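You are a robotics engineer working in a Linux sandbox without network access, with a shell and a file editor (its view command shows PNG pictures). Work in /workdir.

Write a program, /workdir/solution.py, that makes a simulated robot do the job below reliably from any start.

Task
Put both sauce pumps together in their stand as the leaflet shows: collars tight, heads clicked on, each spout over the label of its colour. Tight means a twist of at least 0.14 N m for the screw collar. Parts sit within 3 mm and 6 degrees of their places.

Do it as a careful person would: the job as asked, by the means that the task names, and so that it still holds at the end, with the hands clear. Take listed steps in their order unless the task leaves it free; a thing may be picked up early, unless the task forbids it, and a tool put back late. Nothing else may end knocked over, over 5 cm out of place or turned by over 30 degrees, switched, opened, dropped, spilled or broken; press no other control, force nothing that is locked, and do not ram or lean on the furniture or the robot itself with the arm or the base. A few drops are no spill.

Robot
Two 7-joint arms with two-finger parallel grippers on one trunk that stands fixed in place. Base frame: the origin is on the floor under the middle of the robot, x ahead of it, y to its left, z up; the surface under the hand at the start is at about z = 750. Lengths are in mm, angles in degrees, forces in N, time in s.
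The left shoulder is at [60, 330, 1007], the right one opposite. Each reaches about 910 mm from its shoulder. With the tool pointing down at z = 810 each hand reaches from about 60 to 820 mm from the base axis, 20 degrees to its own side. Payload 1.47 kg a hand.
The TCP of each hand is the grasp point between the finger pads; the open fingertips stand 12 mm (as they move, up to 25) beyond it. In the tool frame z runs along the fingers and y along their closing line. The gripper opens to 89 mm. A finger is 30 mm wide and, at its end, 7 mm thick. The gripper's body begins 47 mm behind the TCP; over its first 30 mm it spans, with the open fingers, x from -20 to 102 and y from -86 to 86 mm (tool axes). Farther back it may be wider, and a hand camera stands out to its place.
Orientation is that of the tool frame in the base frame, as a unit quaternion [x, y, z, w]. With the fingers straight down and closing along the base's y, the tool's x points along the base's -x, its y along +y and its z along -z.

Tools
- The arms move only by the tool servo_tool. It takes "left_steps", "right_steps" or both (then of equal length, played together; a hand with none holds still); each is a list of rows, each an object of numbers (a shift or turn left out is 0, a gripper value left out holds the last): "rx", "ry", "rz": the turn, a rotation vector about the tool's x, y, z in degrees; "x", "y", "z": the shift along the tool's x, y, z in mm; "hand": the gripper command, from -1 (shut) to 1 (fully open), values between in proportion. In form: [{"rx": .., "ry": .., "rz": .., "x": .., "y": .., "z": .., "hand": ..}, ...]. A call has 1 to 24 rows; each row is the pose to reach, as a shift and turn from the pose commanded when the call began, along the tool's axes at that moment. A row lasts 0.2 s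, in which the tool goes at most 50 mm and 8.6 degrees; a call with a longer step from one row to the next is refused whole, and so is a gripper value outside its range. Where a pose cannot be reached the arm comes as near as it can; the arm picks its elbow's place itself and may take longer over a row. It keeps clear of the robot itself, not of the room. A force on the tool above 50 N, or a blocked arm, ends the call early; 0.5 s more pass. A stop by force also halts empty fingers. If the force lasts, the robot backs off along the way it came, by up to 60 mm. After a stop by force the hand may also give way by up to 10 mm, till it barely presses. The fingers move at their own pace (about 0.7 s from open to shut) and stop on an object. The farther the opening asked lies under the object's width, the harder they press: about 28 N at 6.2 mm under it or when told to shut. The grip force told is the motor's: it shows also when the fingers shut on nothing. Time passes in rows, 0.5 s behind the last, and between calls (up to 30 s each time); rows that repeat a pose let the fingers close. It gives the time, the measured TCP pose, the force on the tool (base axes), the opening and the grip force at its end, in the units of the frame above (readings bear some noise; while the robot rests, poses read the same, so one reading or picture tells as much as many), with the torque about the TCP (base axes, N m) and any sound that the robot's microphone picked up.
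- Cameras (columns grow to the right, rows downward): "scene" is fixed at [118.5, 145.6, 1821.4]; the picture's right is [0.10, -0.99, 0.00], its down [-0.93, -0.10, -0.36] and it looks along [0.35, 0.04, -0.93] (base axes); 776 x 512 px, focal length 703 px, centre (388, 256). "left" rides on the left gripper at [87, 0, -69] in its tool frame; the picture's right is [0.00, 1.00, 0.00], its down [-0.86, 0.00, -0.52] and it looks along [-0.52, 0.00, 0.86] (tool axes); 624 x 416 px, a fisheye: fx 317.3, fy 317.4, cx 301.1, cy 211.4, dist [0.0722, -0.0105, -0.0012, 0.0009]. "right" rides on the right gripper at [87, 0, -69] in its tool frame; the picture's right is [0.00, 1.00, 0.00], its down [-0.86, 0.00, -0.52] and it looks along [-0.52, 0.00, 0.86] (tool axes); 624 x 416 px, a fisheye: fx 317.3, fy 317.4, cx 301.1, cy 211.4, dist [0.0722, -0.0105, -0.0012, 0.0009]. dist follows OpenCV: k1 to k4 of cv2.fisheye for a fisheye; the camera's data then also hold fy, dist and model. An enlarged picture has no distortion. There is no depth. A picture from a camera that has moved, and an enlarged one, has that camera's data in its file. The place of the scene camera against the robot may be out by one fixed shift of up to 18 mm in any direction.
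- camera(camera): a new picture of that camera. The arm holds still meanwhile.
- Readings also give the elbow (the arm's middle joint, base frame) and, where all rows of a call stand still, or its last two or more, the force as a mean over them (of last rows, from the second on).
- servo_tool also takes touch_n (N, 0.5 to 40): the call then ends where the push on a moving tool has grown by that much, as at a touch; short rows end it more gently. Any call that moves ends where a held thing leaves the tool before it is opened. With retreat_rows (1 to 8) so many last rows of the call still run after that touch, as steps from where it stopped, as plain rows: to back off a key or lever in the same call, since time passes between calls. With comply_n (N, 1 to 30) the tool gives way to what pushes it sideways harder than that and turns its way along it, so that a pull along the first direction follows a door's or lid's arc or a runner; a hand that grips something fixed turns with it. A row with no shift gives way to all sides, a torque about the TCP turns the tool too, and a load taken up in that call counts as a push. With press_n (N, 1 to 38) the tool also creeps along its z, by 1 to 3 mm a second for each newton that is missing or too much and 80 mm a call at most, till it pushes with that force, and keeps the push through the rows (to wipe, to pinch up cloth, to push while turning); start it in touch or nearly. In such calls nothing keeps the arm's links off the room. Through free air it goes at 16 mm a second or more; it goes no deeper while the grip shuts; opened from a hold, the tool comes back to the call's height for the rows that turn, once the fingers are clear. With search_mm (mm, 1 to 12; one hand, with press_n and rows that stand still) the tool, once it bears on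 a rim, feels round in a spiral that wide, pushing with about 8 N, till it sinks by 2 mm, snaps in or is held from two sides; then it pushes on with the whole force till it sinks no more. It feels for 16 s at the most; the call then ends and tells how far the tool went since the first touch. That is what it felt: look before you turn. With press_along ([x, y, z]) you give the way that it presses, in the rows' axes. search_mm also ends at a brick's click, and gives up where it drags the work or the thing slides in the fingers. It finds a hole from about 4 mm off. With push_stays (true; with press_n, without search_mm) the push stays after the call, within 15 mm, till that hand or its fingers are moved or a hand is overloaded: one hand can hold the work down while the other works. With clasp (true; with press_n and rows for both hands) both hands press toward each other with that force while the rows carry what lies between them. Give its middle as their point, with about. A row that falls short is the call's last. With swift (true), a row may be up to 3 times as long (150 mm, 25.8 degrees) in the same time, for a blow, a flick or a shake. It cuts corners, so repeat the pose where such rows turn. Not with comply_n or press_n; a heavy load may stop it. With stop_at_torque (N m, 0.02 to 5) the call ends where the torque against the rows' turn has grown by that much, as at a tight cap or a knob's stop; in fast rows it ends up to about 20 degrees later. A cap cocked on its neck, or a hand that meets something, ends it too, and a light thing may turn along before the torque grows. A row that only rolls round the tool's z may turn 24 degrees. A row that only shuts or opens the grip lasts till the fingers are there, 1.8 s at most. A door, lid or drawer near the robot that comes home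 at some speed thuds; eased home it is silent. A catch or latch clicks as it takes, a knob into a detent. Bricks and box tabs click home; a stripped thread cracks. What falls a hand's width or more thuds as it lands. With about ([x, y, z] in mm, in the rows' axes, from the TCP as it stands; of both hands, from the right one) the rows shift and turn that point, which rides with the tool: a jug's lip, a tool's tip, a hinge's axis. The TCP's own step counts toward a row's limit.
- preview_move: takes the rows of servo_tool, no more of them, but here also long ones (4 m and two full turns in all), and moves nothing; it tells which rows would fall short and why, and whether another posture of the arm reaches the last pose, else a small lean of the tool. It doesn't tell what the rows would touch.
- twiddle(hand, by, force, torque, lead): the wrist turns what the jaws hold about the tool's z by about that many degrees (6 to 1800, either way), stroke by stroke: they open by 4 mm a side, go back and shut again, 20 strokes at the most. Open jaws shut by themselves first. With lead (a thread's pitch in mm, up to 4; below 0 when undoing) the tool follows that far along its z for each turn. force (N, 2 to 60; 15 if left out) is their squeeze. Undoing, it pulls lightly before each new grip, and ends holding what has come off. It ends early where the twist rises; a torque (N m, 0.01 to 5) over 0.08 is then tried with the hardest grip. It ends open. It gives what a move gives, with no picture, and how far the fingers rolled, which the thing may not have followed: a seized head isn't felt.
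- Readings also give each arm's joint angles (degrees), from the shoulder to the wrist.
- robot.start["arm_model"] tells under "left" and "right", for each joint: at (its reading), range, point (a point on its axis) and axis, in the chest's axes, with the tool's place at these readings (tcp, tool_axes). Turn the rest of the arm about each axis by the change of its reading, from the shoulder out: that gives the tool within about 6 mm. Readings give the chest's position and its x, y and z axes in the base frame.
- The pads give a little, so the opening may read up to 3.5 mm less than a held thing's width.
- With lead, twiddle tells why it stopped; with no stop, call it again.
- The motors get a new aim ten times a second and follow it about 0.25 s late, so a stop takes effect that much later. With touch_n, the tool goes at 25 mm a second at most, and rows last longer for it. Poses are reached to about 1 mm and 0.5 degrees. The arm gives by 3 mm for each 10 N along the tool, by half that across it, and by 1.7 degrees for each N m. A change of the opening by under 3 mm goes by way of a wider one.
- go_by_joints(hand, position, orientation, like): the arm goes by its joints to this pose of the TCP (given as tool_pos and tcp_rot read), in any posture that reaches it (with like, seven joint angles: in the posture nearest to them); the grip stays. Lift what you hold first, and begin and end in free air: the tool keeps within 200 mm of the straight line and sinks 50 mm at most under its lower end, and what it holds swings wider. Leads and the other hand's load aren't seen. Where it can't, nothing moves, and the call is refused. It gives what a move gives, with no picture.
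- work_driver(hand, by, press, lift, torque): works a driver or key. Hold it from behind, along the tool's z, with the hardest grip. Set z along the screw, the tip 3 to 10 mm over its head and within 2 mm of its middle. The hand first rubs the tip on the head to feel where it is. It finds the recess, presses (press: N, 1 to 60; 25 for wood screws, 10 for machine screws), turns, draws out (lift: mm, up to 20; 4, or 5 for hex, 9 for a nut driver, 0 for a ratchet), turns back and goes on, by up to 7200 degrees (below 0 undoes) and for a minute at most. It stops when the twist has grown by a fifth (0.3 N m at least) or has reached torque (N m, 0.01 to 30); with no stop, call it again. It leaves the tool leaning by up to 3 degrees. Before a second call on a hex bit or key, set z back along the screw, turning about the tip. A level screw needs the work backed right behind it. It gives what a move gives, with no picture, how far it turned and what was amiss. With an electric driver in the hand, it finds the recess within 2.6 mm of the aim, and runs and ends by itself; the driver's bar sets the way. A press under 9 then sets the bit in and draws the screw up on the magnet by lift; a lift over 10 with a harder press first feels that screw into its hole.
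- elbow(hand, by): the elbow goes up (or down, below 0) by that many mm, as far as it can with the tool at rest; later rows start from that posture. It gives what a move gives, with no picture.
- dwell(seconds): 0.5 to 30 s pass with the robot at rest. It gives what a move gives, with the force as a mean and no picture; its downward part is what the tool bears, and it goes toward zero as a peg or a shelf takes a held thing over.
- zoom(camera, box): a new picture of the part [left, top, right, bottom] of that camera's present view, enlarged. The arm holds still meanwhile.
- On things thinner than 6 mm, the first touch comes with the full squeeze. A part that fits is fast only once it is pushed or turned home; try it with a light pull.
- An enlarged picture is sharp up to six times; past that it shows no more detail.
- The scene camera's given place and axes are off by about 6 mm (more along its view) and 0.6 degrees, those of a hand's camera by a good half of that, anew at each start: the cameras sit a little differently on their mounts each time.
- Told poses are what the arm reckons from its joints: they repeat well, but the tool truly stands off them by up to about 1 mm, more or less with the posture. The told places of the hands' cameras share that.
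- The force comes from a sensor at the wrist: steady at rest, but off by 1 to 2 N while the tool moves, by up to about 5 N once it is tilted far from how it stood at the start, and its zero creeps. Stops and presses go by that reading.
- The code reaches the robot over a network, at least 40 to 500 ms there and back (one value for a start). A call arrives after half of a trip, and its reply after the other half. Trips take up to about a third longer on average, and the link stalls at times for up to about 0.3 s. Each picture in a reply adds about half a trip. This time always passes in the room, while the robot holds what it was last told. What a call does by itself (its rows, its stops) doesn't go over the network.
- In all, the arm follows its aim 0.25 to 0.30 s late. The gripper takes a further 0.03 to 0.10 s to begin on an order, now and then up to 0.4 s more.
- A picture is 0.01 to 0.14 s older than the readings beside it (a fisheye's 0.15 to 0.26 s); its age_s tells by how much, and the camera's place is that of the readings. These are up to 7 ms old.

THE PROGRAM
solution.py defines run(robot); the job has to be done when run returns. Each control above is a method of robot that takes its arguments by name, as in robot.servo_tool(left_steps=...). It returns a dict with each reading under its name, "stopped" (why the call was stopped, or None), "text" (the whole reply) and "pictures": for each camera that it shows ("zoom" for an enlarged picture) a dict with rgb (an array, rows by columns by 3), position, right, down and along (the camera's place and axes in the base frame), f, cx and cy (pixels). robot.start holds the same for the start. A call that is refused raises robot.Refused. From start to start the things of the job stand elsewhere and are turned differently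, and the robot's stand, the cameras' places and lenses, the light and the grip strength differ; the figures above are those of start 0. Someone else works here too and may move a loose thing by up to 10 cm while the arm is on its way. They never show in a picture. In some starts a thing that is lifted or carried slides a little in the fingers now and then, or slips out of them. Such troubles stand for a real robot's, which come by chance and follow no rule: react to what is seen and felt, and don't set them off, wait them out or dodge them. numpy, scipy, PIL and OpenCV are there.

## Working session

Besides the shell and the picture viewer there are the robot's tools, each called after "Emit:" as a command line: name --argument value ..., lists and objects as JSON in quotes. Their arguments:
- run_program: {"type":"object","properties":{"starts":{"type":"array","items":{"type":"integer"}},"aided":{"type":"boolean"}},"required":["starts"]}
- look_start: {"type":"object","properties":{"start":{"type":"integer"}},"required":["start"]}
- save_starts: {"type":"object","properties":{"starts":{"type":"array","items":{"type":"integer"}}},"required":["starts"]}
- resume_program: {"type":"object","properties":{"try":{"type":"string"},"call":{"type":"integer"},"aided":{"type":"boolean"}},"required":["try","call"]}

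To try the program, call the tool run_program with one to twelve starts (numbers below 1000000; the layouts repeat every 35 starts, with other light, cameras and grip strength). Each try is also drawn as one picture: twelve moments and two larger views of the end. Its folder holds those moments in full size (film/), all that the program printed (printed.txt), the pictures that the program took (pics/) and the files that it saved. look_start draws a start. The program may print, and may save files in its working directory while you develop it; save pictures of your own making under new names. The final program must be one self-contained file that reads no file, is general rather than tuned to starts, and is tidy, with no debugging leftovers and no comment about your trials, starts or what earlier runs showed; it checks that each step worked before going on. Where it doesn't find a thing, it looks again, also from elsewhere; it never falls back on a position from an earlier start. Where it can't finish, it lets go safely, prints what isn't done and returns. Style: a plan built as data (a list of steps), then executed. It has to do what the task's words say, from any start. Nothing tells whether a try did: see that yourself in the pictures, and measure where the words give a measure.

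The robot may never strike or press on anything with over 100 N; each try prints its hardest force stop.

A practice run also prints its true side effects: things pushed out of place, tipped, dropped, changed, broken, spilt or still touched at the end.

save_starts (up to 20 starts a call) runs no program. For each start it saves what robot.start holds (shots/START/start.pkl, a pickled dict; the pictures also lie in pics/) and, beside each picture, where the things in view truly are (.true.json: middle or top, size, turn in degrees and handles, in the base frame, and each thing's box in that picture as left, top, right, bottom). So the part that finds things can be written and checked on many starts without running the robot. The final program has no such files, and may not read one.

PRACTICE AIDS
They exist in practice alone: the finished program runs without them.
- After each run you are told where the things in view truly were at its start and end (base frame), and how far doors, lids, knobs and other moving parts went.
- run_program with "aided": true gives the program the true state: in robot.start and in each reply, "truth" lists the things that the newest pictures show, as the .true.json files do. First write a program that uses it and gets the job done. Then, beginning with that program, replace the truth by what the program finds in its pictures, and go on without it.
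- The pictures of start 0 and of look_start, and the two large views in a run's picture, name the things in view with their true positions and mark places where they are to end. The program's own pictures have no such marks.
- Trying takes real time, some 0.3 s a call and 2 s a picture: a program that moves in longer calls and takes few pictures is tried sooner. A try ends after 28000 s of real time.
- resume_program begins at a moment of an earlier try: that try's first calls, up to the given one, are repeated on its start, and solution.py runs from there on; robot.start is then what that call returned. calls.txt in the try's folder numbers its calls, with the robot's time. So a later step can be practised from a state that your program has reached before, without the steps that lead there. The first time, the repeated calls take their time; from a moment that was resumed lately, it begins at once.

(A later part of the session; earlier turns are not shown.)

```bash
cd /workdir && ls && wc -l src/*.py
```

```text
build.py
dev.py
devlib.py
ed.py
exp
lg.sh
mem.log
memlog.sh
mont.py
ortho0.py
pics
runs
shots
showfit.py
showrec.py
solution.py
src
src_v3
src_v4
src_v5
start0
t_a.py
t_cal.py
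t_cal2.py
t_cal3.py
t_cloud.py
t_col.py
t_col2.py
t_det.py
t_det0.py
t_det2.py
t_dist.py
t_fit1.py
t_h37.py
t_head.py
t_jar.py
t_last.py
t_lean.py
t_lid14.py
t_lyjar.py
t_m2.py
t_mat.py
t_meas.py
t_mem.py
t_p2.py
t_peek.py
t_peek2.py
t_plan.py
t_plu.py
t_reach.py
t_recall.py
t_refit.py
t_scene.py
t_spr2.py
t_spring.py
t_str.py
t_take.py
t_vol.py
truth.py
v
    96 src/a_geom.py
    82 src/b_kin.py
   213 src/c_shapes.py
   252 src/d_hand.py
   140 src/e_fit.py
    83 src/f_calib.py
   120 src/g_volume.py
   265 src/h_find.py
   182 src/i_scene.py
   259 src/j_plan.py
   504 src/k_skills.py
    63 src/l_main.py
  2259 total
```

```bash
cd /workdir && cat src/k_skills.py
```

```text
# ---------------------------------------------------------------- moving about and looking

def anywhere(places):
    return np.ones(places.shape[:-1], bool)


class Worker:
    """The robot with what it knows of the scene."""

    def __init__(self, robot):
        self.robot, self.scene = robot, Scene()
        self.hands = [Hand(robot, "left"), Hand(robot, "right")]
        self.chance = np.random.default_rng(1)

    def travel(self, hand, target):
        """Bring the tool to a pose over the top of everything, with the other arm out of the way."""
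        for other in self.hands:
            if other is not hand and not other.parked:
                self.park(other)
        self.cross(hand, target)

    def cross(self, hand, target):
        hand.parked = False
        joints = hand.chain.solve(target)[0][0]
        floor = self.scene.skyline(hand.arc(joints, 30)[:, :3, 3], 130) + (25 if hand.load else 60)
        start, end = hand.above(hand.pose, floor), hand.above(target, floor)
        if hand.miss(start) > 3:
            hand.glide(start)
        joints = hand.chain.solve(end, joints)[0][0]
        if hand.load or not hand.jump(end, joints):
            hand.follow([hand.above(tool, floor) for tool in hand.arc(joints, 30)])
        if hand.miss(target) > 3:
            hand.glide(target)
        if hand.miss(target) > 15:
            raise Trouble(f"the {hand.side} arm fell short of its aim")

    def park(self, hand):
        side = 55 * hand.outward
        self.cross(hand, tool_pose(hand.chain.shoulder + 330 * heading(side) + 110 * Z, side - 90 * hand.outward))
        hand.parked = True

    def take_post(self, hand, tools):
        """Go to the first of some poses that the arm reaches well, to look from there; tells whether there is one."""
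        reached = hand.chain.solve(np.array(tools))[1]
        reached &= [hand.bearing(carry(tool, -330 * Z))[1] > 230 for tool in tools]
        if reached.any():
            tool = tools[reached.argmax()]
            self.travel(hand, hand.above(tool, self.scene.skyline(tool[None, :3, 3], 130) + 30))
            if hand.gap > 5:
                hand.grip(0)
        return reached.any()

    @property
    def sighted(self):
        """The hands whose cameras' true places are known."""
        return [hand for hand in self.hands if hand.lens.known] or self.hands

    def hands_for(self, place):
        """The hands, the handier one for a place first."""
        return sorted(self.sighted, key=lambda hand: max(520, hand.bearing(place)[1]) + 100 * hand.parked)

    def view_from(self, eyes):
        """Wide pictures downward from near these places."""
        hands = self.hands if self.scene.area is None else self.sighted
        views, nearest = [], [min(hands, key=lambda hand: hand.bearing(eye)[1]) for eye in eyes]
        for hand in sorted(hands, key=lambda hand: hand.parked):
            waiting = [eye for eye, other in zip(eyes, nearest) if other is hand]
            while waiting:
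                eye = waiting.pop(np.linalg.norm(np.array(waiting) - hand.pose[:3, 3], axis=1).argmin())
                side, way = 1 if len(views) // 2 % 2 else -1, hand.bearing(eye)[0]
                tools = [camera_pose(eye - back * heading(way), way + side * turn, pitch) for back in (0, 50, 100)
                         for turn, pitch in ((60, 25), (90, 20), (120, 15), (40, 25), (20, 30), (0, 40))]
                if self.take_post(hand, tools):
                    views.append(hand.zoom((0, -0.2), 0.8))
        return views

    def close_ups(self, points):
        """Enlarged pictures of some points, from either side."""
        views, centre = [], points.mean(axis=0)
        hand = self.hands_for(centre)[0]
        for side in (-1, 1):
            tools = [tool_pose((0, 0, 0), hand.bearing(centre)[0] + side * turn, pitch)
                     for turn, pitch in ((70, 0), (110, 0), (140, -10), (40, 15), (150, -20), (15, 35))]
            if self.take_post(hand, [moved(tool, centre - carry(tool @ MOUNT, (0, -30, 290))) for tool in tools]):
                views.append(hand.look_at(points, 30))
        return views

    def survey(self):
        """Look over the whole table: first near the robot, then round the parts found, then beyond them."""
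        grid = np.array([(320 + 165 * i, 190 * (j + i % 2 / 2), 0) for i in range(-2, 5) for j in range(-5, 7)])
        grid += self.chance.uniform(-22, 22, grid.shape) * (1, 1, 0)
        distance = np.min([np.linalg.norm((grid - hand.chain.shoulder)[:, :2], axis=1) for hand in self.hands], axis=0)
        scene, views, unseen = self.scene, [], (distance > 240) & (distance < 900)
        area = scene.area
        for margin, height in ((0, 1130), (100, 1130), (230, 1190))[area is not None:]:
            if area is None:
                wanted = (grid[:, 0] > 250) & (distance < 470 + margin) & (np.abs(grid[:, 1] - 50) < 600)
            else:
                wanted = inside(area, grid) > -margin
            views += self.view_from(grid[wanted & unseen] + height * Z)
            unseen &= ~wanted
            if scene.area is None and margin <= 100:
                calibrate(views)
                balance_colours(views)
                scene.stand, scene.loose = None, []
            self.take_in(views, rough=margin == 0)
            if scene.area is None and len(scene.parts) > 2:
                area = np.vstack([part.corners[:, :2] for part in scene.parts])
            if margin and not scene.missing():
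                break
        if not scene.stand:
            raise Trouble("the stand was not found")
        if scene.area is None:
            scene.area, scene.mats = area, find_mats(views, area)

    def look_round(self, place):
        """Look again at all that lies near a place."""
        first = self.chance.uniform(0, 72)
        views = self.view_from([place * (1, 1, 0) + 115 * heading(first + 72 * k) + 1090 * Z for k in range(5)])
        if len(views) > 2:
            self.take_in(views, lambda places: np.linalg.norm(places[..., :2] - place[:2], axis=-1) < 190)

    def take_in(self, views, concerned=anywhere, rough=False):
        """Bring the scene up to date from wide pictures, and look closer at what they leave in doubt."""
        scene, volume = self.scene, Volume(views)
        scene.renew_clutter(volume.cloud, concerned)
        self.find_stand(volume, views, concerned)
        hints = []
        for part in [part for part in scene.loose if concerned(part.middle) and len(views_of(part.middle, views)) > 2]:
            scene.loose.remove(part)
            seen = identify(part.kind, part.frame, views_of(part.middle, views), scene.parts)
            unmoved = seen.belief > 0.8 and np.linalg.norm(seen.middle - part.middle) < 4 and abs(seen.tilt - part.tilt) < 15
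            (scene.loose if unmoved else hints).append(seen)
        hints += [examine(part.kind, part.frame, views_of(part.middle, views), (2, 2, 3, 2, 2, 3), scene.parts)
                  for part in scene.open_seats() if part.kind in scene.missing() and part.kind.name not in SUNK]
        settled = scene.area is not None
        searches = [(("likely",), ()), (("unlikely",), ())][:2 - rough]
        if settled:
            searches += [(("likely", "unlikely"), deck[::-1]) for deck in scene.decks()] + [(("tumbled",), ())]
        for number, (ways, where) in enumerate(searches):
            for kind, count in scene.missing().items():
                groups = [rests for way in ways for rests in getattr(kind, way) if kind is not KINDS["stand"]]
                hints += candidates(volume, views, kind, groups, count, scene.parts, *where)
            self.accept(hints, views, SEEN if rough else np.inf if settled or number else PLAIN)
            hints = []
        scene.renew_clutter(volume.cloud, concerned)

    def find_stand(self, volume, views, concerned):
        scene, kind, seen = self.scene, KINDS["stand"], []
        if scene.stand:
            near = views_of(scene.stand.middle, views)
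            if len(near) < 3 or not concerned(scene.stand.middle):
                return
            seen = [identify(kind, scene.stand.frame, near, scene.fitted)]
        if not seen or seen[0].belief < SEEN:
            seen += candidates(volume, views, kind, kind.likely, 1, [])
        best = max(seen, key=by_merit, default=None)
        if best and best.belief >= SEEN:
            scene.place_stand(best.frame)

    def accept(self, hints, views, plain):
        """Take the best of some possible parts into the scene, as far as their kinds are missing."""
        scene, refuted = self.scene, []
        for part in sorted(hints, key=by_merit, reverse=True):
            alike = [other for other in refuted if other.kind is part.kind]
            if not part.possible or part.kind not in scene.missing() or any(map(part.overlaps, scene.parts + alike)):
                continue
            if part.belief >= plain:
                scene.loose.append(part)
            elif plain > SEEN and len(alike) < 2:
                seen = scrutinise(part, self.close_ups(part.corners), scene.parts)
                afar = examine(part.kind, seen.frame, views_of(seen.middle, views), (1, 1, 1.5, 1, 1, 1), scene.parts, 4)
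                real = seen.possible and seen.belief >= NEAR and afar.belief >= 0.9 * min(1, part.belief)
                scene.loose.append(seen) if real and not any(map(seen.overlaps, scene.parts)) else refuted.append(part)

    def refit(self, part, views, slack, anchor=None, blockers=None):
        """The part as the views show it: near where it is thought to be, or else farther off."""
        blockers = self.scene.others(part) if blockers is None else blockers
        near = examine(part.kind, part.frame, views, slack, blockers, 4, anchor)
        rivals = [examine(part.kind, part.frame, views, 2.5 * np.array(slack), blockers, 10, anchor)]
        rivals += [examine(part.kind, near.frame @ twin, views, slack, blockers, 4, anchor) for twin in part.kind.twins[:2]]
        return max([near] + rivals, key=lambda seen: seen.belief * (1.1 if seen is near else 1))

    def track(self, part, views):
        """Correct a loose part's pose; gives the move by which it was out."""
        seen = self.refit(part, views, (1.5, 1.5, 1.5, 2, 2, 2))
        if seen.belief < NEAR or belief_in(seen.kind, seen.frame, views[-1:], self.scene.others(part)) < SEEN:
            self.scene.loose.remove(part)
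            raise Trouble(f"the {part.kind.name} is not where it was thought to be", part.middle)
        move, part.frame = part.kind.displacement(part.frame, seen.frame), seen.frame
        return move

    def track_load(self, hand, view):
        """Correct the load's pose in the fingers, where it may have slid or swung."""
        kind, closing, slack = hand.load.kind, hand.pose[:3, 1], (1.5, 0.4, 1.2, 1, 3, 2)
        anchor = hand.pose @ shift(z=finger_tip(hand.gap) - 6)
        seen = self.refit(Part(kind, hand.held), [view], slack, anchor, ())
        slides = [moved(anchor @ spin(Y, swing) @ inverse(anchor) @ hand.held, -drop * unit(Z - closing[2] * closing))
                  for drop in (0, 6, 12, 18, 24) for swing in ((0,) if kind.name == "ball" else (-30, -15, 0, 15, 30))]
        slid = max((examine(kind, frame, [view], (2.5, 0.4, 2.5, 1, 6, 2), (), 8, anchor) for frame in slides),
                   key=lambda part: part.belief)
        if slid.belief > 1.2 * seen.belief:
            seen = self.refit(slid, [view], slack, anchor, ())
        if seen.belief < SEEN:
            raise Trouble(f"the {kind.name} does not lie in the fingers as it should")
        hand.load.frame = inverse(hand.pose) @ seen.frame

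    def track_fitted(self, part, views):
        """Correct the pose of the stand or of a part in it, and take the rest along; gives the part's move."""
        scene, top = self.scene, part.shape.corners[:, 2].max()
        if part.kind.name == "plunger":
            part.frame = next(scene.seat("plunger", colour) for colour, pump in scene.pumps.items() if part in pump.values())
            seen = self.refit(part, views, (0.4, 0.4, 0.6, 1.5, 1.5, 1), aligned(part.frame) @ shift(z=6))
        else:
            sway = 2 if "head" in part.kind.name else 0.3
            seen = self.refit(part, views, (1.5, 1.5, 0.6, sway, sway, 1), aligned(part.frame) @ shift(z=top))
        if seen.belief < SEEN:
            raise Trouble(f"the {part.kind.name} is not where it was thought to be", scene.stand.middle)
        move = part.kind.displacement(part.frame, seen.frame)
        if part is scene.stand:
            scene.place_stand(seen.frame)
            return move
        if part.kind.name != "plunger":
            scene.place_stand(moved(scene.stand.frame, (seen.frame - part.frame)[:3, 3] * (1, 1, 0)))
        part.frame = seen.frame
        return move


# ---------------------------------------------------------------- handling the parts

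TOUCH = 4.0
FEELING = [(0, 0, 0), (1.2, 0, 0), (-1.2, 0, 0), (0, 1.1, 2), (0, -1.1, -2), (2.4, 0, -3), (-2.4, 0, 3)]
MOST_GRASPS = 6
TWIST = 0.25  # N m
THREAD = 7.0  # how far a collar sinks till it is tight


def tool_for(hand, frame):
    """The tool's pose that brings the load to a pose."""
    nominal = frame @ hand.load.grasp
    return hand.load.kind.displacement(nominal @ hand.load.frame, frame) @ nominal


def lowest_tip(hand, tool):
    return carry(tool, fingertips([hand.load.width])[0])[:, 2].min()


class Fitter(Worker):
    """The robot's skills with the pumps' parts."""

    def __init__(self, robot):
        super().__init__(robot)
        self.failed = []  # grasps that did not work

    def close_in(self, hand, part, tool, width, track):
        """Come in round a part with open fingers, looking on the way.

        A part that all but fills the opening is entered at a slant, the finger at its open end first.
        """
        views, pivot = [], shift(z=finger_tip(width) - SNUG_DEPTH)
        slant = 18 * np.sign(tool[:3, 1] @ part.frame[:3, 2]) * (width + 4 > OPEN_GAP)
        entry = pivot @ spin(X, slant) @ inverse(pivot)
        self.travel(hand, hand.above(tool @ entry @ shift(z=-HOVER), TABLE + 125))
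        hand.grip(width + OPENING + 8)
        for back in (HOVER, 40):
            aim = hand.above(tool @ entry @ shift(z=-back), TABLE)
            if views and hand.glide(aim, 10, touch_n=TOUCH)["stopped"]:
                raise Trouble(f"something is in the way of the {part.kind.name}", part.middle)
            views.append(hand.look_at(part.corners, 12))
            tool = track(part, views) @ tool
        soles = carry(tool, fingertips([width])[0])
        tool = moved(tool, np.clip(1.2 - (soles[:, 2] - self.scene.ground(soles)).min(), 0, 2) * Z)
        hand.grip(width + OPENING)
        before = tool @ entry @ shift(z=-30)
        hand.follow(straight(hand.pose, before, 5) + straight(before, tool @ entry, 4) + straight(tool @ entry, tool, 4, 2),
                    touch_n=TOUCH)
        if hand.miss(tool) > 4:
            raise Trouble(f"the fingers did not get round the {part.kind.name}", part.middle)
        return tool

    def pinch(self, hand, part, width):
        hand.grip(0)
        if not -4.5 < hand.gap - width < 3.5:
            raise Trouble(f"the fingers did not close well on the {part.kind.name}", part.middle)

    def draw_back(self, hand, width):
        """Open the fingers and take them away."""
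        hand.grip(width + OPENING)
        hand.glide(hand.above(hand.pose @ shift(z=-70), TABLE), 15)

    def pick(self, move):
        hand, part = move.hand, move.part
        grasp = inverse(squared(part)) @ move.tool
        self.failed.append(move.tool)
        tool = self.close_in(hand, part, move.tool, move.width, self.track)
        self.pinch(hand, part, move.width)
        gripped = hand.pose
        hand.glide(moved(gripped, 6 * Z), 3)
        if np.linalg.norm(hand.force - hand.tare) > part.kind.weight + 1.7:
            hand.glide(gripped, 3)
            raise Trouble(f"something else comes along with the {part.kind.name}", part.middle)
        self.scene.loose.remove(part)
        self.failed.pop()
        centred = shift(y=-(inverse(gripped) @ tool)[1, 3]) @ inverse(gripped) @ part.frame
        hand.load = Load(part.kind, centred, grasp=grasp, width=move.width, origin=squared(part))
        hand.glide(moved(hand.pose, 20 * Z), 8)

    def let_go(self, hand):
        """Give up the load; gives the part, where it was let go."""
        part, width, hand.load = Part(hand.load.kind, hand.held), hand.load.width, None
        self.scene.loose.append(part)
        self.draw_back(hand, width)
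        return part

    def set_down(self, hand, frame):
        """Set the load down on the table."""
        self.travel(hand, tool_for(hand, moved(frame, 25 * Z)))
        view = hand.look_at(carry(hand.held, hand.load.shape.corners), 10)
        with contextlib.suppress(Trouble):
            self.track_load(hand, view)
        hand.glide(tool_for(hand, moved(frame, 8 * Z)), 5, touch_n=TOUCH)
        hand.glide(tool_for(hand, moved(frame, -6 * Z)), 1.5, touch_n=3)
        return self.let_go(hand)

    def line_up(self, hand, name, colour, tool_at, entry):
        """Bring the load over its seat, and see how both truly stand."""
        scene, views, guides = self.scene, [], self.scene.guides(name, colour)
        self.travel(hand, hand.above(tool_at(entry - 45), scene.skyline(guides[0].middle[None], 120) + 20))
        for depth in (None, entry - 9):
            if depth and hand.glide(tool_at(depth), 10, touch_n=TOUCH)["stopped"]:
                raise Trouble(f"something is in the way of the {name}", scene.stand.middle)
            rim = carry(scene.mouth(name, colour), hand.load.shape.corners * (1, 1, 0))
            view = hand.look_at(np.vstack([carry(hand.held, hand.load.shape.corners), rim]), 14)
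            views.append(view.behind(hand.load))
            self.track_load(hand, view)
            for guide in guides:
                with contextlib.suppress(*[Trouble] * (guide.kind.name == "collar")):
                    self.track_fitted(guide, views)

    def insert(self, hand, name, colour, target):
        """Take the load to its seat and let it go there."""
        scene, seat = self.scene, SEATS[name]
        variant = inverse(scene.seat(name, colour)) @ target
        stem = scene.pumps[colour]["plunger"] if name == "collar" else None
        entry = SEATS["plunger"].depth - SEATS["head"].rim if stem else 0

        def tool_at(depth, trial=(0, 0, 0)):
            mouth = scene.mouth(name, colour)
            aside = trial[0] * np.cross(hand.pose[:3, 1], -Z) + trial[1] * hand.pose[:3, 1]
            if stem:
                aside += (scene.mouth("head", colour) - mouth)[:3, 3] * np.clip((-depth - 4) / 10, 0, 1)
            return tool_for(hand, moved(mouth @ shift(z=-depth) @ spin(Z, trial[2]) @ variant, aside * (1, 1, 0)))

        def depth_now():
            return -(inverse(scene.mouth(name, colour)) @ hand.held @ inverse(variant))[2, 3]

        for _ in range(2):
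            self.line_up(hand, name, colour, tool_at, entry)
            room = lowest_tip(hand, tool_at(0)) - scene.mouth(name, colour)[2, 3] - seat.tips
            if room < seat.depth - seat.drop - 5:
                raise Trouble(f"the {name} sits too deep in the fingers")
            last = room if seat.drop and room < seat.depth + 3 else seat.depth + 3
            enough, start = min(last, seat.depth) - 3, min(entry, last) - 4
            for trial in FEELING:
                hand.glide(tool_at(start, trial), 5)
                depths = [start]
                while depths[-1] < last:
                    slow = depths[-1] < entry + 8 or depths[-1] > last - 12 or stem
                    depths.append(min(last, depths[-1] + (2 if slow else 5)))
                hand.follow([tool_at(depth, trial) for depth in depths], touch_n=TOUCH)
                if (name == "head" and depth_now() > 2.5 and self.click(hand)) or depth_now() >= enough:
                    return self.let_go(hand)
                start = max(depth_now() - 3, entry - 4) if name != "head" else -4
            if depth_now() >= 20:
                return self.let_go(hand)
        raise Trouble(f"the {name} did not go in")

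    def click(self, hand):
        """Press the head in the fingers down on its stem; tells whether it was heard to click."""
        down = -self.scene.stand.frame[:3, 2]
        for force in (14, 22, 30):
            text = hand.glide(moved(hand.pose, 34 * down), 1.5, touch_n=force)["text"]
            if "snap" in text or "click" in text:
                return True
        return False

    def bore_is_blue(self, colour):
        """Look straight down a barrel: its wall mirrors the ball, unless the spring is in between."""
        scene = self.scene
        eye = carry(scene.mouth("ball", colour), 165 * Z)
        for hand in self.hands_for(eye):
            ways = (60, 20), (-60, 20), (100, 15), (-100, 15), (30, 25), (0, 25), (0, 35)
            if self.take_post(hand, [camera_pose(eye, hand.bearing(eye)[0] + turn, pitch) for turn, pitch in ways]):
                view = hand.look_at(carry(scene.mouth("ball", colour), 20 * circle(8)))
                self.track_fitted(scene.pumps[colour]["barrel"], [view])
                rings = carry(scene.mouth("ball", colour), np.array([7.8 * circle(48), 12.3 * circle(48)]))
                wall, rim = np.log(np.median(view.colours(rings), axis=1) + 5)
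                return (wall - rim) @ (-1, 0, 1) > 0.45
        raise Trouble("the barrel cannot be looked into")

    def is_seated(self, name, colour):
        """Whether a part is in this seat; one that is not accounted for may have gone down the barrel."""
        scene, kind = self.scene, kind_for(name, colour)
        if name in scene.pumps[colour]:
            return True
        if name in SUNK and kind in scene.missing() and self.bore_is_blue(colour) == (name == "ball"):
            scene.loose.append(Part(kind, scene.seat(name, colour)))
        for part in (part for part in scene.loose if part.kind is kind):
            if (np.abs(scene.misfit(part, name, colour)) <= SEATS[name].tolerance).all():
                scene.install(part, name, colour)
                return True
        return False

    def fit_part(self, name, colour):
        """Find a part and put it in its seat, taking it anew on the way where that is needed."""
        scene, kind = self.scene, kind_for(name, colour)
        for _ in range(MOST_GRASPS):
            if self.is_seated(name, colour):
                return
            options = [next_move(scene, self.sighted, part, name, colour, self.failed)
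                       for part in scene.loose if part.kind is kind]
            options = [option for option in options if option[0]]
            if not options:
                raise Lost(f"no {kind.name} is in sight that can be taken")
            move, final = min(options, key=lambda option: option[0].cost)
            self.pick(move)
            part = self.insert(move.hand, name, colour, move.target) if final else self.set_down(move.hand, move.target)
            if final and name in SUNK:
                scene.loose.remove(part)
            elif final and name == "head":
                scene.install(part, name, colour)
            else:
                if final and name == "plunger":
                    part.frame = scene.seat(name, colour)
                elif not final and 3 < part.tilt < 45:
                    part.frame = aligned(move.target)
                    part.frame[2, 3] = scene.ground(move.target[None, :3, 3])[0]
                self.track(part, [move.hand.look_at(part.corners, 12)])
        raise Trouble(f"the {name} would not stay in its seat")

    def reach_round(self, part, height, width, yaws):
        """Put the fingers of the handier hand round a fitted part, as straight from above as it reaches; gives that hand."""
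        centre = aligned(part.frame, self.scene.stand.frame[:3, 2]) @ shift(z=height + 6)
        options = []
        for hand, lean in itertools.product(self.sighted, range(5)):
            tip = pose(None, centre[:3, 3])
            tilted = tip @ spin(heading(hand.bearing(centre[:3, 3])[0] - 90), lean) @ inverse(tip) @ centre
            tools = np.array([tilted @ tool_pose((0, 0, finger_tip(width) - 6), yaw) for yaw in yaws])
            joints, reached = hand.chain.solve(tools @ shift(z=-10))
            options += [(100 * lean + hand.stretch(tool) / 10 + abs(q[6]) / 2, hand, tool)
                        for q, tool in zip(joints[reached], tools[reached])]
        if not options:
            raise Trouble(f"the {part.kind.name} is out of reach")
        _, hand, tool = min(options, key=lambda option: option[0])
        hand.glide(aligned(self.close_in(hand, part, tool, width, self.track_fitted), tool[:3, 2]))
        return hand

    def tighten(self, colour):
        """Screw a collar down till it is tight; one that binds on the way is undone, to be put on anew."""
        self.fit_part("collar", colour)
        scene, collar = self.scene, self.scene.pumps[colour]["collar"]
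        hand, rolled = self.reach_round(collar, 4, 37.2, ALL_ROUND), 0.0
        for _ in range(3):
            reply = hand.checked(self.robot.twiddle(hand=hand.side, by=720, force=20, torque=TWIST, lead=2), True)
            rolled += reply["fingers rolled"]
            if reply["stopped"]:
                break
        sunk = min(rolled / 180, THREAD + scene.misfit(collar, "collar", colour)[2])
        collar.frame = collar.frame @ shift(z=-sunk)
        self.draw_back(hand, 37.2)
        views = [hand.look_at(collar.corners, 16)]
        with contextlib.suppress(Trouble):
            self.track_fitted(scene.pumps[colour]["barrel"], views)
            self.track_fitted(collar, views)
        low = scene.misfit(collar, "collar", colour)[2] < 2 - THREAD
        if low and "torque" in (reply["stopped"] or ""):
            return
        if not low:
            hand = self.reach_round(collar, 4, 37.2, ALL_ROUND)
            hand.checked(self.robot.twiddle(hand=hand.side, by=-min(rolled + 180, 1260), force=40, lead=-2), True)
            self.draw_back(hand, 37.2)
            collar.frame = scene.seat("collar", colour)
        raise Trouble("the collar did not go down tight")

    def aim_spout(self, colour):
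        """See how a head sits, and turn it till it is level with its spout over the label."""
        scene, head = self.scene, self.scene.pumps[colour]["head"]
        for allowed in (2.5, 3.5, 4.5, 5.5):
            views = self.close_ups(np.vstack([scene.stand.corners, head.corners]))
            for part in (scene.stand, head):
                self.track_fitted(part, views)
            error = scene.misfit(head, "head", colour)[3:]
            if np.linalg.norm(error * (0.7, 0.7, 1)) < allowed:
                return
            hand = self.reach_round(head, 11, 32.9, (0, 180))
            self.pinch(hand, head, 32.9)
            cap = head.frame @ shift(z=21)
            move = pose(scene.seat("head", colour)[:3, :3], cap[:3, 3]) @ inverse(cap)
            hand.glide(move @ hand.pose, touch_n=10)
            head.frame = move @ head.frame
            self.draw_back(hand, 32.9)
        raise Trouble("the spout would not stay over its label")
```

```bash
cd /workdir && cat src/j_plan.py src/l_main.py
```

```text
# ---------------------------------------------------------------- choosing a grasp

OPENING = 14  # how much wider than a part the fingers stand as they come and go


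def opened(width):
    return round(min(width + OPENING, OPEN_GAP))


class Room:
    """Distances from the space that the gripper sweeps as it comes in along its fingers, and maybe shuts them."""

    LOW, HIGH, CELL = np.array([-90, -120, -170]), np.array([146, 120, 60]), 2.0

    def __init__(self, gap, shutting=False):
        xs, ys, zs = (np.arange(a, b + 1, self.CELL) for a, b in zip(self.LOW, self.HIGH))
        between = Shape().block((-15, 15), (-gap / 2, gap / 2), (-40, finger_tip(gap)), False)
        solids = np.vstack([gripper_shape(gap).solids] + [between.solids] * shutting)
        offsets = np.einsum("skj,nj->nsk", solids, np.column_stack([lattice(xs, ys, [0]), np.ones(len(xs) * len(ys))]))
        slopes = np.where(np.abs(solids[..., 2]) < 1e-6, 1e-6, solids[..., 2])
        last = np.where(slopes > 0, -offsets / slopes, np.inf).min(axis=2)
        first = np.where(slopes < 0, -offsets / slopes, -np.inf).max(axis=2)
        front = np.where(first < last, last, -np.inf).max(axis=1).reshape(len(xs), len(ys), 1)
        self.field = np.minimum(4 * self.CELL * ndimage.distance_transform_edt(zs > front), 255).astype(np.uint8)

    def distances(self, tools, points):
        """From each of the tool's poses to each point."""
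        turns = (tools[:, :3, :3] / self.CELL).astype(np.float32)
        origins = np.einsum("ni,nij->nj", tools[:, :3, 3], turns) + self.LOW / self.CELL - 0.5
        cells = (points.astype(np.float32) @ turns - origins[:, None].astype(np.float32)).astype(np.int32)
        return self.field.ravel()[np.ravel_multi_index(np.moveaxis(cells, -1, 0), self.field.shape, mode="clip")] / np.float32(4)

    def crowding(self, tools, points):
        """A cost that grows as the gripper nears the points."""
        batches = (self.distances(tools[k:k + 100], points) for k in range(0, len(tools), 100))
        return np.concatenate([3 * np.log1p((np.exp(-gaps / 3) + 3 * (gaps == 0)).sum(axis=1)) for gaps in batches])


room_for = functools.lru_cache(maxsize=16)(Room)


@functools.lru_cache(maxsize=None)
def grasps_of(kind):
    """The tool's poses in a part's frame that leave the part room, with the widths gripped and costs."""
    found = []
    skin = kind.shape.skin[::1 + len(kind.shape.skin) // 900]
    for hold in kind.holds:
        ways = np.array([hold.frame @ tool_pose((0, 0, 0), side, pitch)
                         for side in hold.sides for pitch in hold.pitches])
        for (rank, depth), aside in itertools.product(enumerate(hold.depths), (0, -6, 6, -11, 11)):
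            tools = ways @ shift(aside, 0, depth - finger_tip(hold.width))
            for gap in (opened(hold.width + 4 - OPENING), opened(hold.width)):
                tools = tools[room_for(gap).distances(tools, skin).min(axis=1, initial=9) > 0]
            found += [(tool, hold.width, hold.cost + 0.5 * rank + aside ** 2 / 80) for tool in tools]
    return tuple(map(np.array, zip(*found)))


def fingertips(widths):
    """The corners of the fingertips in the tool's frame, for each width gripped."""
    corners = {width: lattice((-15, 0, 15), (-width / 2 - 14, -width / 2, width / 2, width / 2 + 14), [finger_tip(width)])
               for width in set(widths)}
    return np.array([corners[width] for width in widths])


def squared(part):
    """The part's frame, turned about a round part's axis so that its y is level."""
    if not part.kind.round or abs(part.frame[2, 2]) > 0.995:
        return part.frame
    return part.frame @ spin(Z, math.degrees(math.atan2(part.frame[2, 1], part.frame[2, 0])))


@dataclass
class Goal:
    """Where a part may be taken, and on what terms."""

    frames: np.ndarray
    costs: np.ndarray
    floors: np.ndarray  # the least heights of the fingertips
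    obstacles: np.ndarray
    lean: float
    drop: float = 0.0
    lever: float = np.inf
    sight: float = 0.0
    lift: float = 25.0  # the length of the straight way down


@dataclass
class Move:
    cost: float
    hand: Hand
    part: Part
    tool: np.ndarray  # where the part is gripped
    width: float
    target: np.ndarray  # where the part is to go


STEEPEST = 58.0
HOVER = 115.0


def posture_costs(hand, tools, lean, lift=26.0):
    """A first, cheap rating of the tool's poses, from which it has to rise straight up by `lift`."""
    tilt = np.degrees(np.arccos(np.clip(-tools[..., 2, 2], -1, 1)))
    stretch = hand.stretch(tools)
    utmost = np.maximum(stretch, hand.stretch(tools, lift))
    outward = unit((tools[..., :3, 3] - hand.chain.shoulder) * (1, 1, 0))
    facing = np.sum(outward * tools[..., :3, 0], axis=-1)
    costs = (tilt / 30) ** 2 + np.maximum(0, stretch - 610) / 25 + np.maximum(0, 260 - stretch) / 50 + 0.3 * facing ** 2
    return np.where((tilt <= lean) & (utmost <= REACH), costs + 6 * np.exp(np.minimum(utmost - REACH, 0) / 4), np.inf)


def access_costs(scene, hand, tools, widths, obstacles, back):
    """The cost of reaching poses among the obstacles, coming from `back` behind them."""
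    joints, reached = hand.chain.solve(tools)
    reached &= hand.chain.solve(tools @ shift(z=-back), joints, rounds=10)[1]
    costs = np.where(reached, np.maximum(0, np.abs(joints[:, 6]) - 140) / 20, np.inf)
    links = hand.chain.forward(joints)[1][:, 3:6]
    arm = np.linspace(links[:, 0], links[:, 2], 5)[2:]
    costs += np.maximum(0, 90 - spatial.KDTree(obstacles).query(arm)[0].min(axis=0)) / 3
    near = obstacles[spatial.KDTree(tools[:, :3, 3]).query(obstacles, distance_upper_bound=240)[0] < 240]
    for width in set(widths[reached]):
        these, gap = reached & (widths == width), opened(width)
        costs[these] += room_for(gap, True).crowding(tools[these], near)
        corners = gripper_shape(gap).corners
        corners = corners[corners[:, 2] < -20] @ tools[these, :3, :3].transpose(0, 2, 1) + tools[these, None, :3, 3]
        costs[these] += np.where((corners[..., 2] - scene.ground(corners)).min(axis=1) < 5, np.inf, 0)
    return costs


def choose(scene, hands, part, goal, failed=()):
    """The best way to take a part to a goal, or None; grasps like those that have failed rate worse."""
    grasps, widths, grasp_costs = grasps_of(part.kind)
    picks = squared(part) @ grasps
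    tips = fingertips(widths)
    soles = tips @ picks[:, :3, :3].transpose(0, 2, 1) + picks[:, None, :3, 3]
    lift = (soles[..., 2] - scene.ground(soles)).min(axis=1)
    grasp_costs = np.where(lift > 0.3, grasp_costs + np.maximum(0, 2 - lift), np.inf) + (picks[:, 2, 1] / 0.25) ** 2
    for tool in failed:
        alike = np.linalg.norm(picks[:, :3, 3] - tool[:3, 3], axis=1) < 15
        grasp_costs = grasp_costs + 4 * alike * (np.einsum("nij,ij->n", picks[:, :3, :3], tool[:3, :3]) > 2.7)
    obstacles, best = scene.obstacles(scene.others(part)), None
    for hand in hands:
        first = grasp_costs + posture_costs(hand, picks, STEEPEST)
        usable = np.flatnonzero(np.isfinite(first))
        bounds = first[usable] + best_deliveries(hand, goal, grasps[usable], tips[usable])
        order = np.argsort(bounds)[:np.isfinite(bounds).sum()]
        for start in range(0, len(order), 160):
            batch = order[start:start + 160]
            if best and (bounds[batch[0]] > best.cost - 0.5 or start > 800):
                break
            numbers = usable[batch]
            access = access_costs(scene, hand, picks[numbers], widths[numbers], obstacles, HOVER)
            keep = np.argsort(access + bounds[batch])[:20]
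            numbers, taken = numbers[keep], first[numbers[keep]] + access[keep]
            tools, costs = deliveries(hand, goal, grasps[numbers], tips[numbers])
            costs += taken[:, None]
            pairs = np.array([(i, j) for i, row in enumerate(costs) for j in np.argsort(row)[:24] if np.isfinite(row[j])])
            if len(pairs):
                i, j = pairs.T
                totals = costs[i, j] + access_costs(scene, hand, tools[i, j], widths[numbers[i]], goal.obstacles, 40)
                k = totals.argmin()
                if totals[k] < (best.cost if best else np.inf):
                    best = Move(totals[k], hand, part, picks[numbers[i[k]]], widths[numbers[i[k]]], goal.frames[j[k]])
    return best


def deliveries(hand, goal, grasps, tips):
    """The tool's pose and its cheap rating for each grasp at each of the goal's frames."""
    tools = goal.frames[None] @ grasps[:, None]
    lowest = (tools[..., 2, :3] @ tips.transpose(0, 2, 1)).min(axis=2) + tools[..., 2, 3]
    rise = np.maximum(0, goal.floors - lowest)
    tools[..., 2, 3] += rise
    lever = np.linalg.norm(np.einsum("nij,nj->ni", grasps[:, :2, :3], tips.mean(axis=1)) + grasps[:, :2, 3], axis=1)
    allowed = (rise <= goal.drop + 0.3) & (lever[:, None] <= goal.lever)
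    blind = np.maximum(0, goal.sight - np.degrees(np.arccos(unit((grasps @ MOUNT)[:, :3, 3])[:, 2:]))) / 4
    costs = goal.costs + rise / 30 + blind + posture_costs(hand, tools, goal.lean, np.maximum(0, goal.lift - rise))
    return tools, np.where(allowed, costs, np.inf)


def best_deliveries(hand, goal, grasps, tips):
    return np.concatenate([deliveries(hand, goal, grasps[k:k + 200], tips[k:k + 200])[1].min(axis=1, initial=np.inf)
                           for k in range(0, len(grasps) + 1, 200)])


# ---------------------------------------------------------------- the way to a seat

REGRASP = 3.0  # the cost of setting a part down and taking it again


def seat_goal(scene, part, name, colour):
    seat, mouth = SEATS[name], scene.mouth(name, colour)
    frames = scene.seat(name, colour) @ part.kind.symmetries
    own = [scene.stand, *scene.pumps[colour].values()]
    skin = np.vstack([other.skin for other in own])
    obstacles = scene.obstacles([other for other in scene.others(part) if other not in own])
    obstacles = np.vstack([obstacles, skin[np.linalg.norm(skin[:, :2] - mouth[:2, 3], axis=1) > 58]])
    floors = np.full(len(frames), mouth[2, 3] + seat.tips)
    return Goal(frames, np.zeros(len(frames)), floors, obstacles, seat.lean, seat.drop, seat.lever, seat.sight,
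                seat.depth + seat.stem + 5)


def roomy_spots(scene, hands, part, onward):
    """A few free places to set a part down, with their costs."""
    spots, room = scene.free_spots(part)
    costs = REGRASP + 60 / room + np.linalg.norm(spots - part.middle, axis=1) / 600
    handy = np.min([np.abs(np.linalg.norm((spots - hand.chain.shoulder)[:, :2], axis=1) - 500).clip(150) / 15
                    + onward[hand].min() for hand in hands], axis=0)
    chosen = []
    for k in np.argsort(costs + handy):
        if len(chosen) < 8 and all(np.linalg.norm(spots[k] - spots[other]) > 70 for other in chosen):
            chosen.append(k)
    return spots[chosen], costs[chosen]


def resting_goal(scene, hands, part, rests, onward):
    """Free places to set a part down, rated by the way on from there; `onward` rates each hand's grasps."""
    grasps, widths, grasp_costs = grasps_of(part.kind)
    spots, costs = roomy_spots(scene, hands, part, onward)
    places = np.array([upright(*spot, yaw) for spot in spots for yaw in range(0, 360, 30)]).reshape(-1, 4, 4)
    obstacles, frames, ratings = scene.obstacles(scene.others(part)), [], []
    for rest in rests:
        way, tipping = part.kind.resting(rest), angle(rest[:3, 2], Z) * (rest[2, 2] > 0.7)
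        picks = (aligned(way) if tipping else way) @ grasps
        soles = np.einsum("nj,nkj->nk", picks[:, 2, :3], fingertips(widths)).min(axis=1) + picks[:, 2, 3]
        apt = np.flatnonzero((picks[:, 2, 2] < -0.5) & (np.abs(picks[:, 2, 1]) < 0.2) & (soles > 0.3))
        rating = np.full(len(places), np.inf)
        for hand in hands if len(apt) else ():
            tools = places[:, None] @ picks[apt]
            rough = posture_costs(hand, tools, STEEPEST) + (onward[hand] + grasp_costs)[apt]
            i, j = np.repeat(np.arange(len(places)), 3), np.resize(np.argsort(rough, axis=1)[:, :3], 3 * len(places))
            i, j = i[np.isfinite(rough[i, j])], j[np.isfinite(rough[i, j])]
            if len(i):
                np.minimum.at(rating, i, rough[i, j] + access_costs(scene, hand, tools[i, j], widths[apt[j]], obstacles, 40))
        rolls = turns(Z, *np.arange(0, 360, max(part.kind.period, 90))) if rest[2, 2] < 0.999 else LEVEL
        for roll, flip in itertools.product(rolls, LEVEL + part.kind.flips[:1]):
            frames.append(places @ way @ roll @ flip)
            ratings.append(np.repeat(costs, 12) + tipping / 8 + rating)
    frames = np.concatenate(frames)
    return Goal(frames, np.concatenate(ratings), scene.ground(frames[:, :3, 3]) + 1, obstacles, STEEPEST)


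def next_move(scene, hands, part, name, colour, failed):
    """The best move toward the part's seat, and whether it ends there."""
    grasps, widths, _ = grasps_of(part.kind)
    goal = seat_goal(scene, part, name, colour)
    direct = best = choose(scene, hands, part, goal, failed)
    if direct and direct.cost < 2 * REGRASP:
        return direct, True
    onward = {hand: best_deliveries(hand, goal, grasps, fingertips(widths)) for hand in hands}
    lean = np.degrees(np.arccos(np.clip(-grasps[:, 2, 2], -1, 1)))
    detour = np.where(lean <= STEEPEST, 2 * REGRASP + (lean / 30) ** 2, np.inf)
    roundabout = {hand: np.minimum(onward[hand], detour) for hand in hands}
    for rests, costs in ((LEVEL, onward), (part.kind.tipped, onward), (part.kind.halfway, roundabout)):
        if rests and (not best or best.cost > 2 * REGRASP):
            move = choose(scene, hands, part, resting_goal(scene, hands, part, rests, costs), failed)
            best = move if move and (not best or move.cost < best.cost) else best
    return best, best is direct


# ---------------------------------------------------------------- the plan

@dataclass(frozen=True)
class Step:
    words: str
    skill: object
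    arguments: tuple = ()


def make_plan():
    """The leaflet's steps in their order, each done for both pumps."""
    plan = [Step("find the stand and the parts", Fitter.survey)]
    for name, colour in itertools.product(SEATS, POCKETS):
        plan.append(Step(f"fit the {name} of the {colour} pump", Fitter.fit_part, (name, colour)))
        if name == "collar":
            plan.append(Step(f"tighten the collar of the {colour} pump", Fitter.tighten, (colour,)))
    return plan + [Step(f"see that the {colour} spout is over its label", Fitter.aim_spout, (colour,)) for colour in POCKETS]


ATTEMPTS, SEARCHES = 8, 3


def free_hands(fitter):
    """Put back what is held, and draw the open fingers away."""
    for hand in (hand for hand in fitter.hands if not hand.parked):
        if hand.load:
            fitter.set_down(hand, hand.load.origin)
        elif hand.pose[2, 3] < TABLE + 230:
            fitter.draw_back(hand, hand.gap)


def carry_out(fitter, step):
    """Do a step, looking again after each trouble; tells whether it is done."""
    troubles, places = [], []
    while len(troubles) < ATTEMPTS and sum(isinstance(trouble, Lost) for trouble in troubles) <= SEARCHES:
        try:
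            if troubles:
                free_hands(fitter)
            while places:
                fitter.look_round(places.pop())
            if troubles and isinstance(troubles[-1], Lost):
                fitter.survey()
            step.skill(fitter, *step.arguments)
            return True
        except (Trouble, fitter.robot.Refused) as trouble:
            print(f"While trying to {step.words}: {trouble}.")
            troubles.append(trouble)
            if getattr(trouble, "place", None) is not None:
                places.append(trouble.place)
    return False


def run(robot):
    fitter, plan = Fitter(robot), make_plan()
    while plan and carry_out(fitter, plan[0]):
        plan.pop(0)
    with contextlib.suppress(Trouble, robot.Refused):
        free_hands(fitter)
        for hand in sorted(fitter.hands, key=lambda hand: hand.parked):
            fitter.park(hand)
    print("Not done: " + "; ".join(step.words for step in plan) if plan else "Both pumps are put together.")
```

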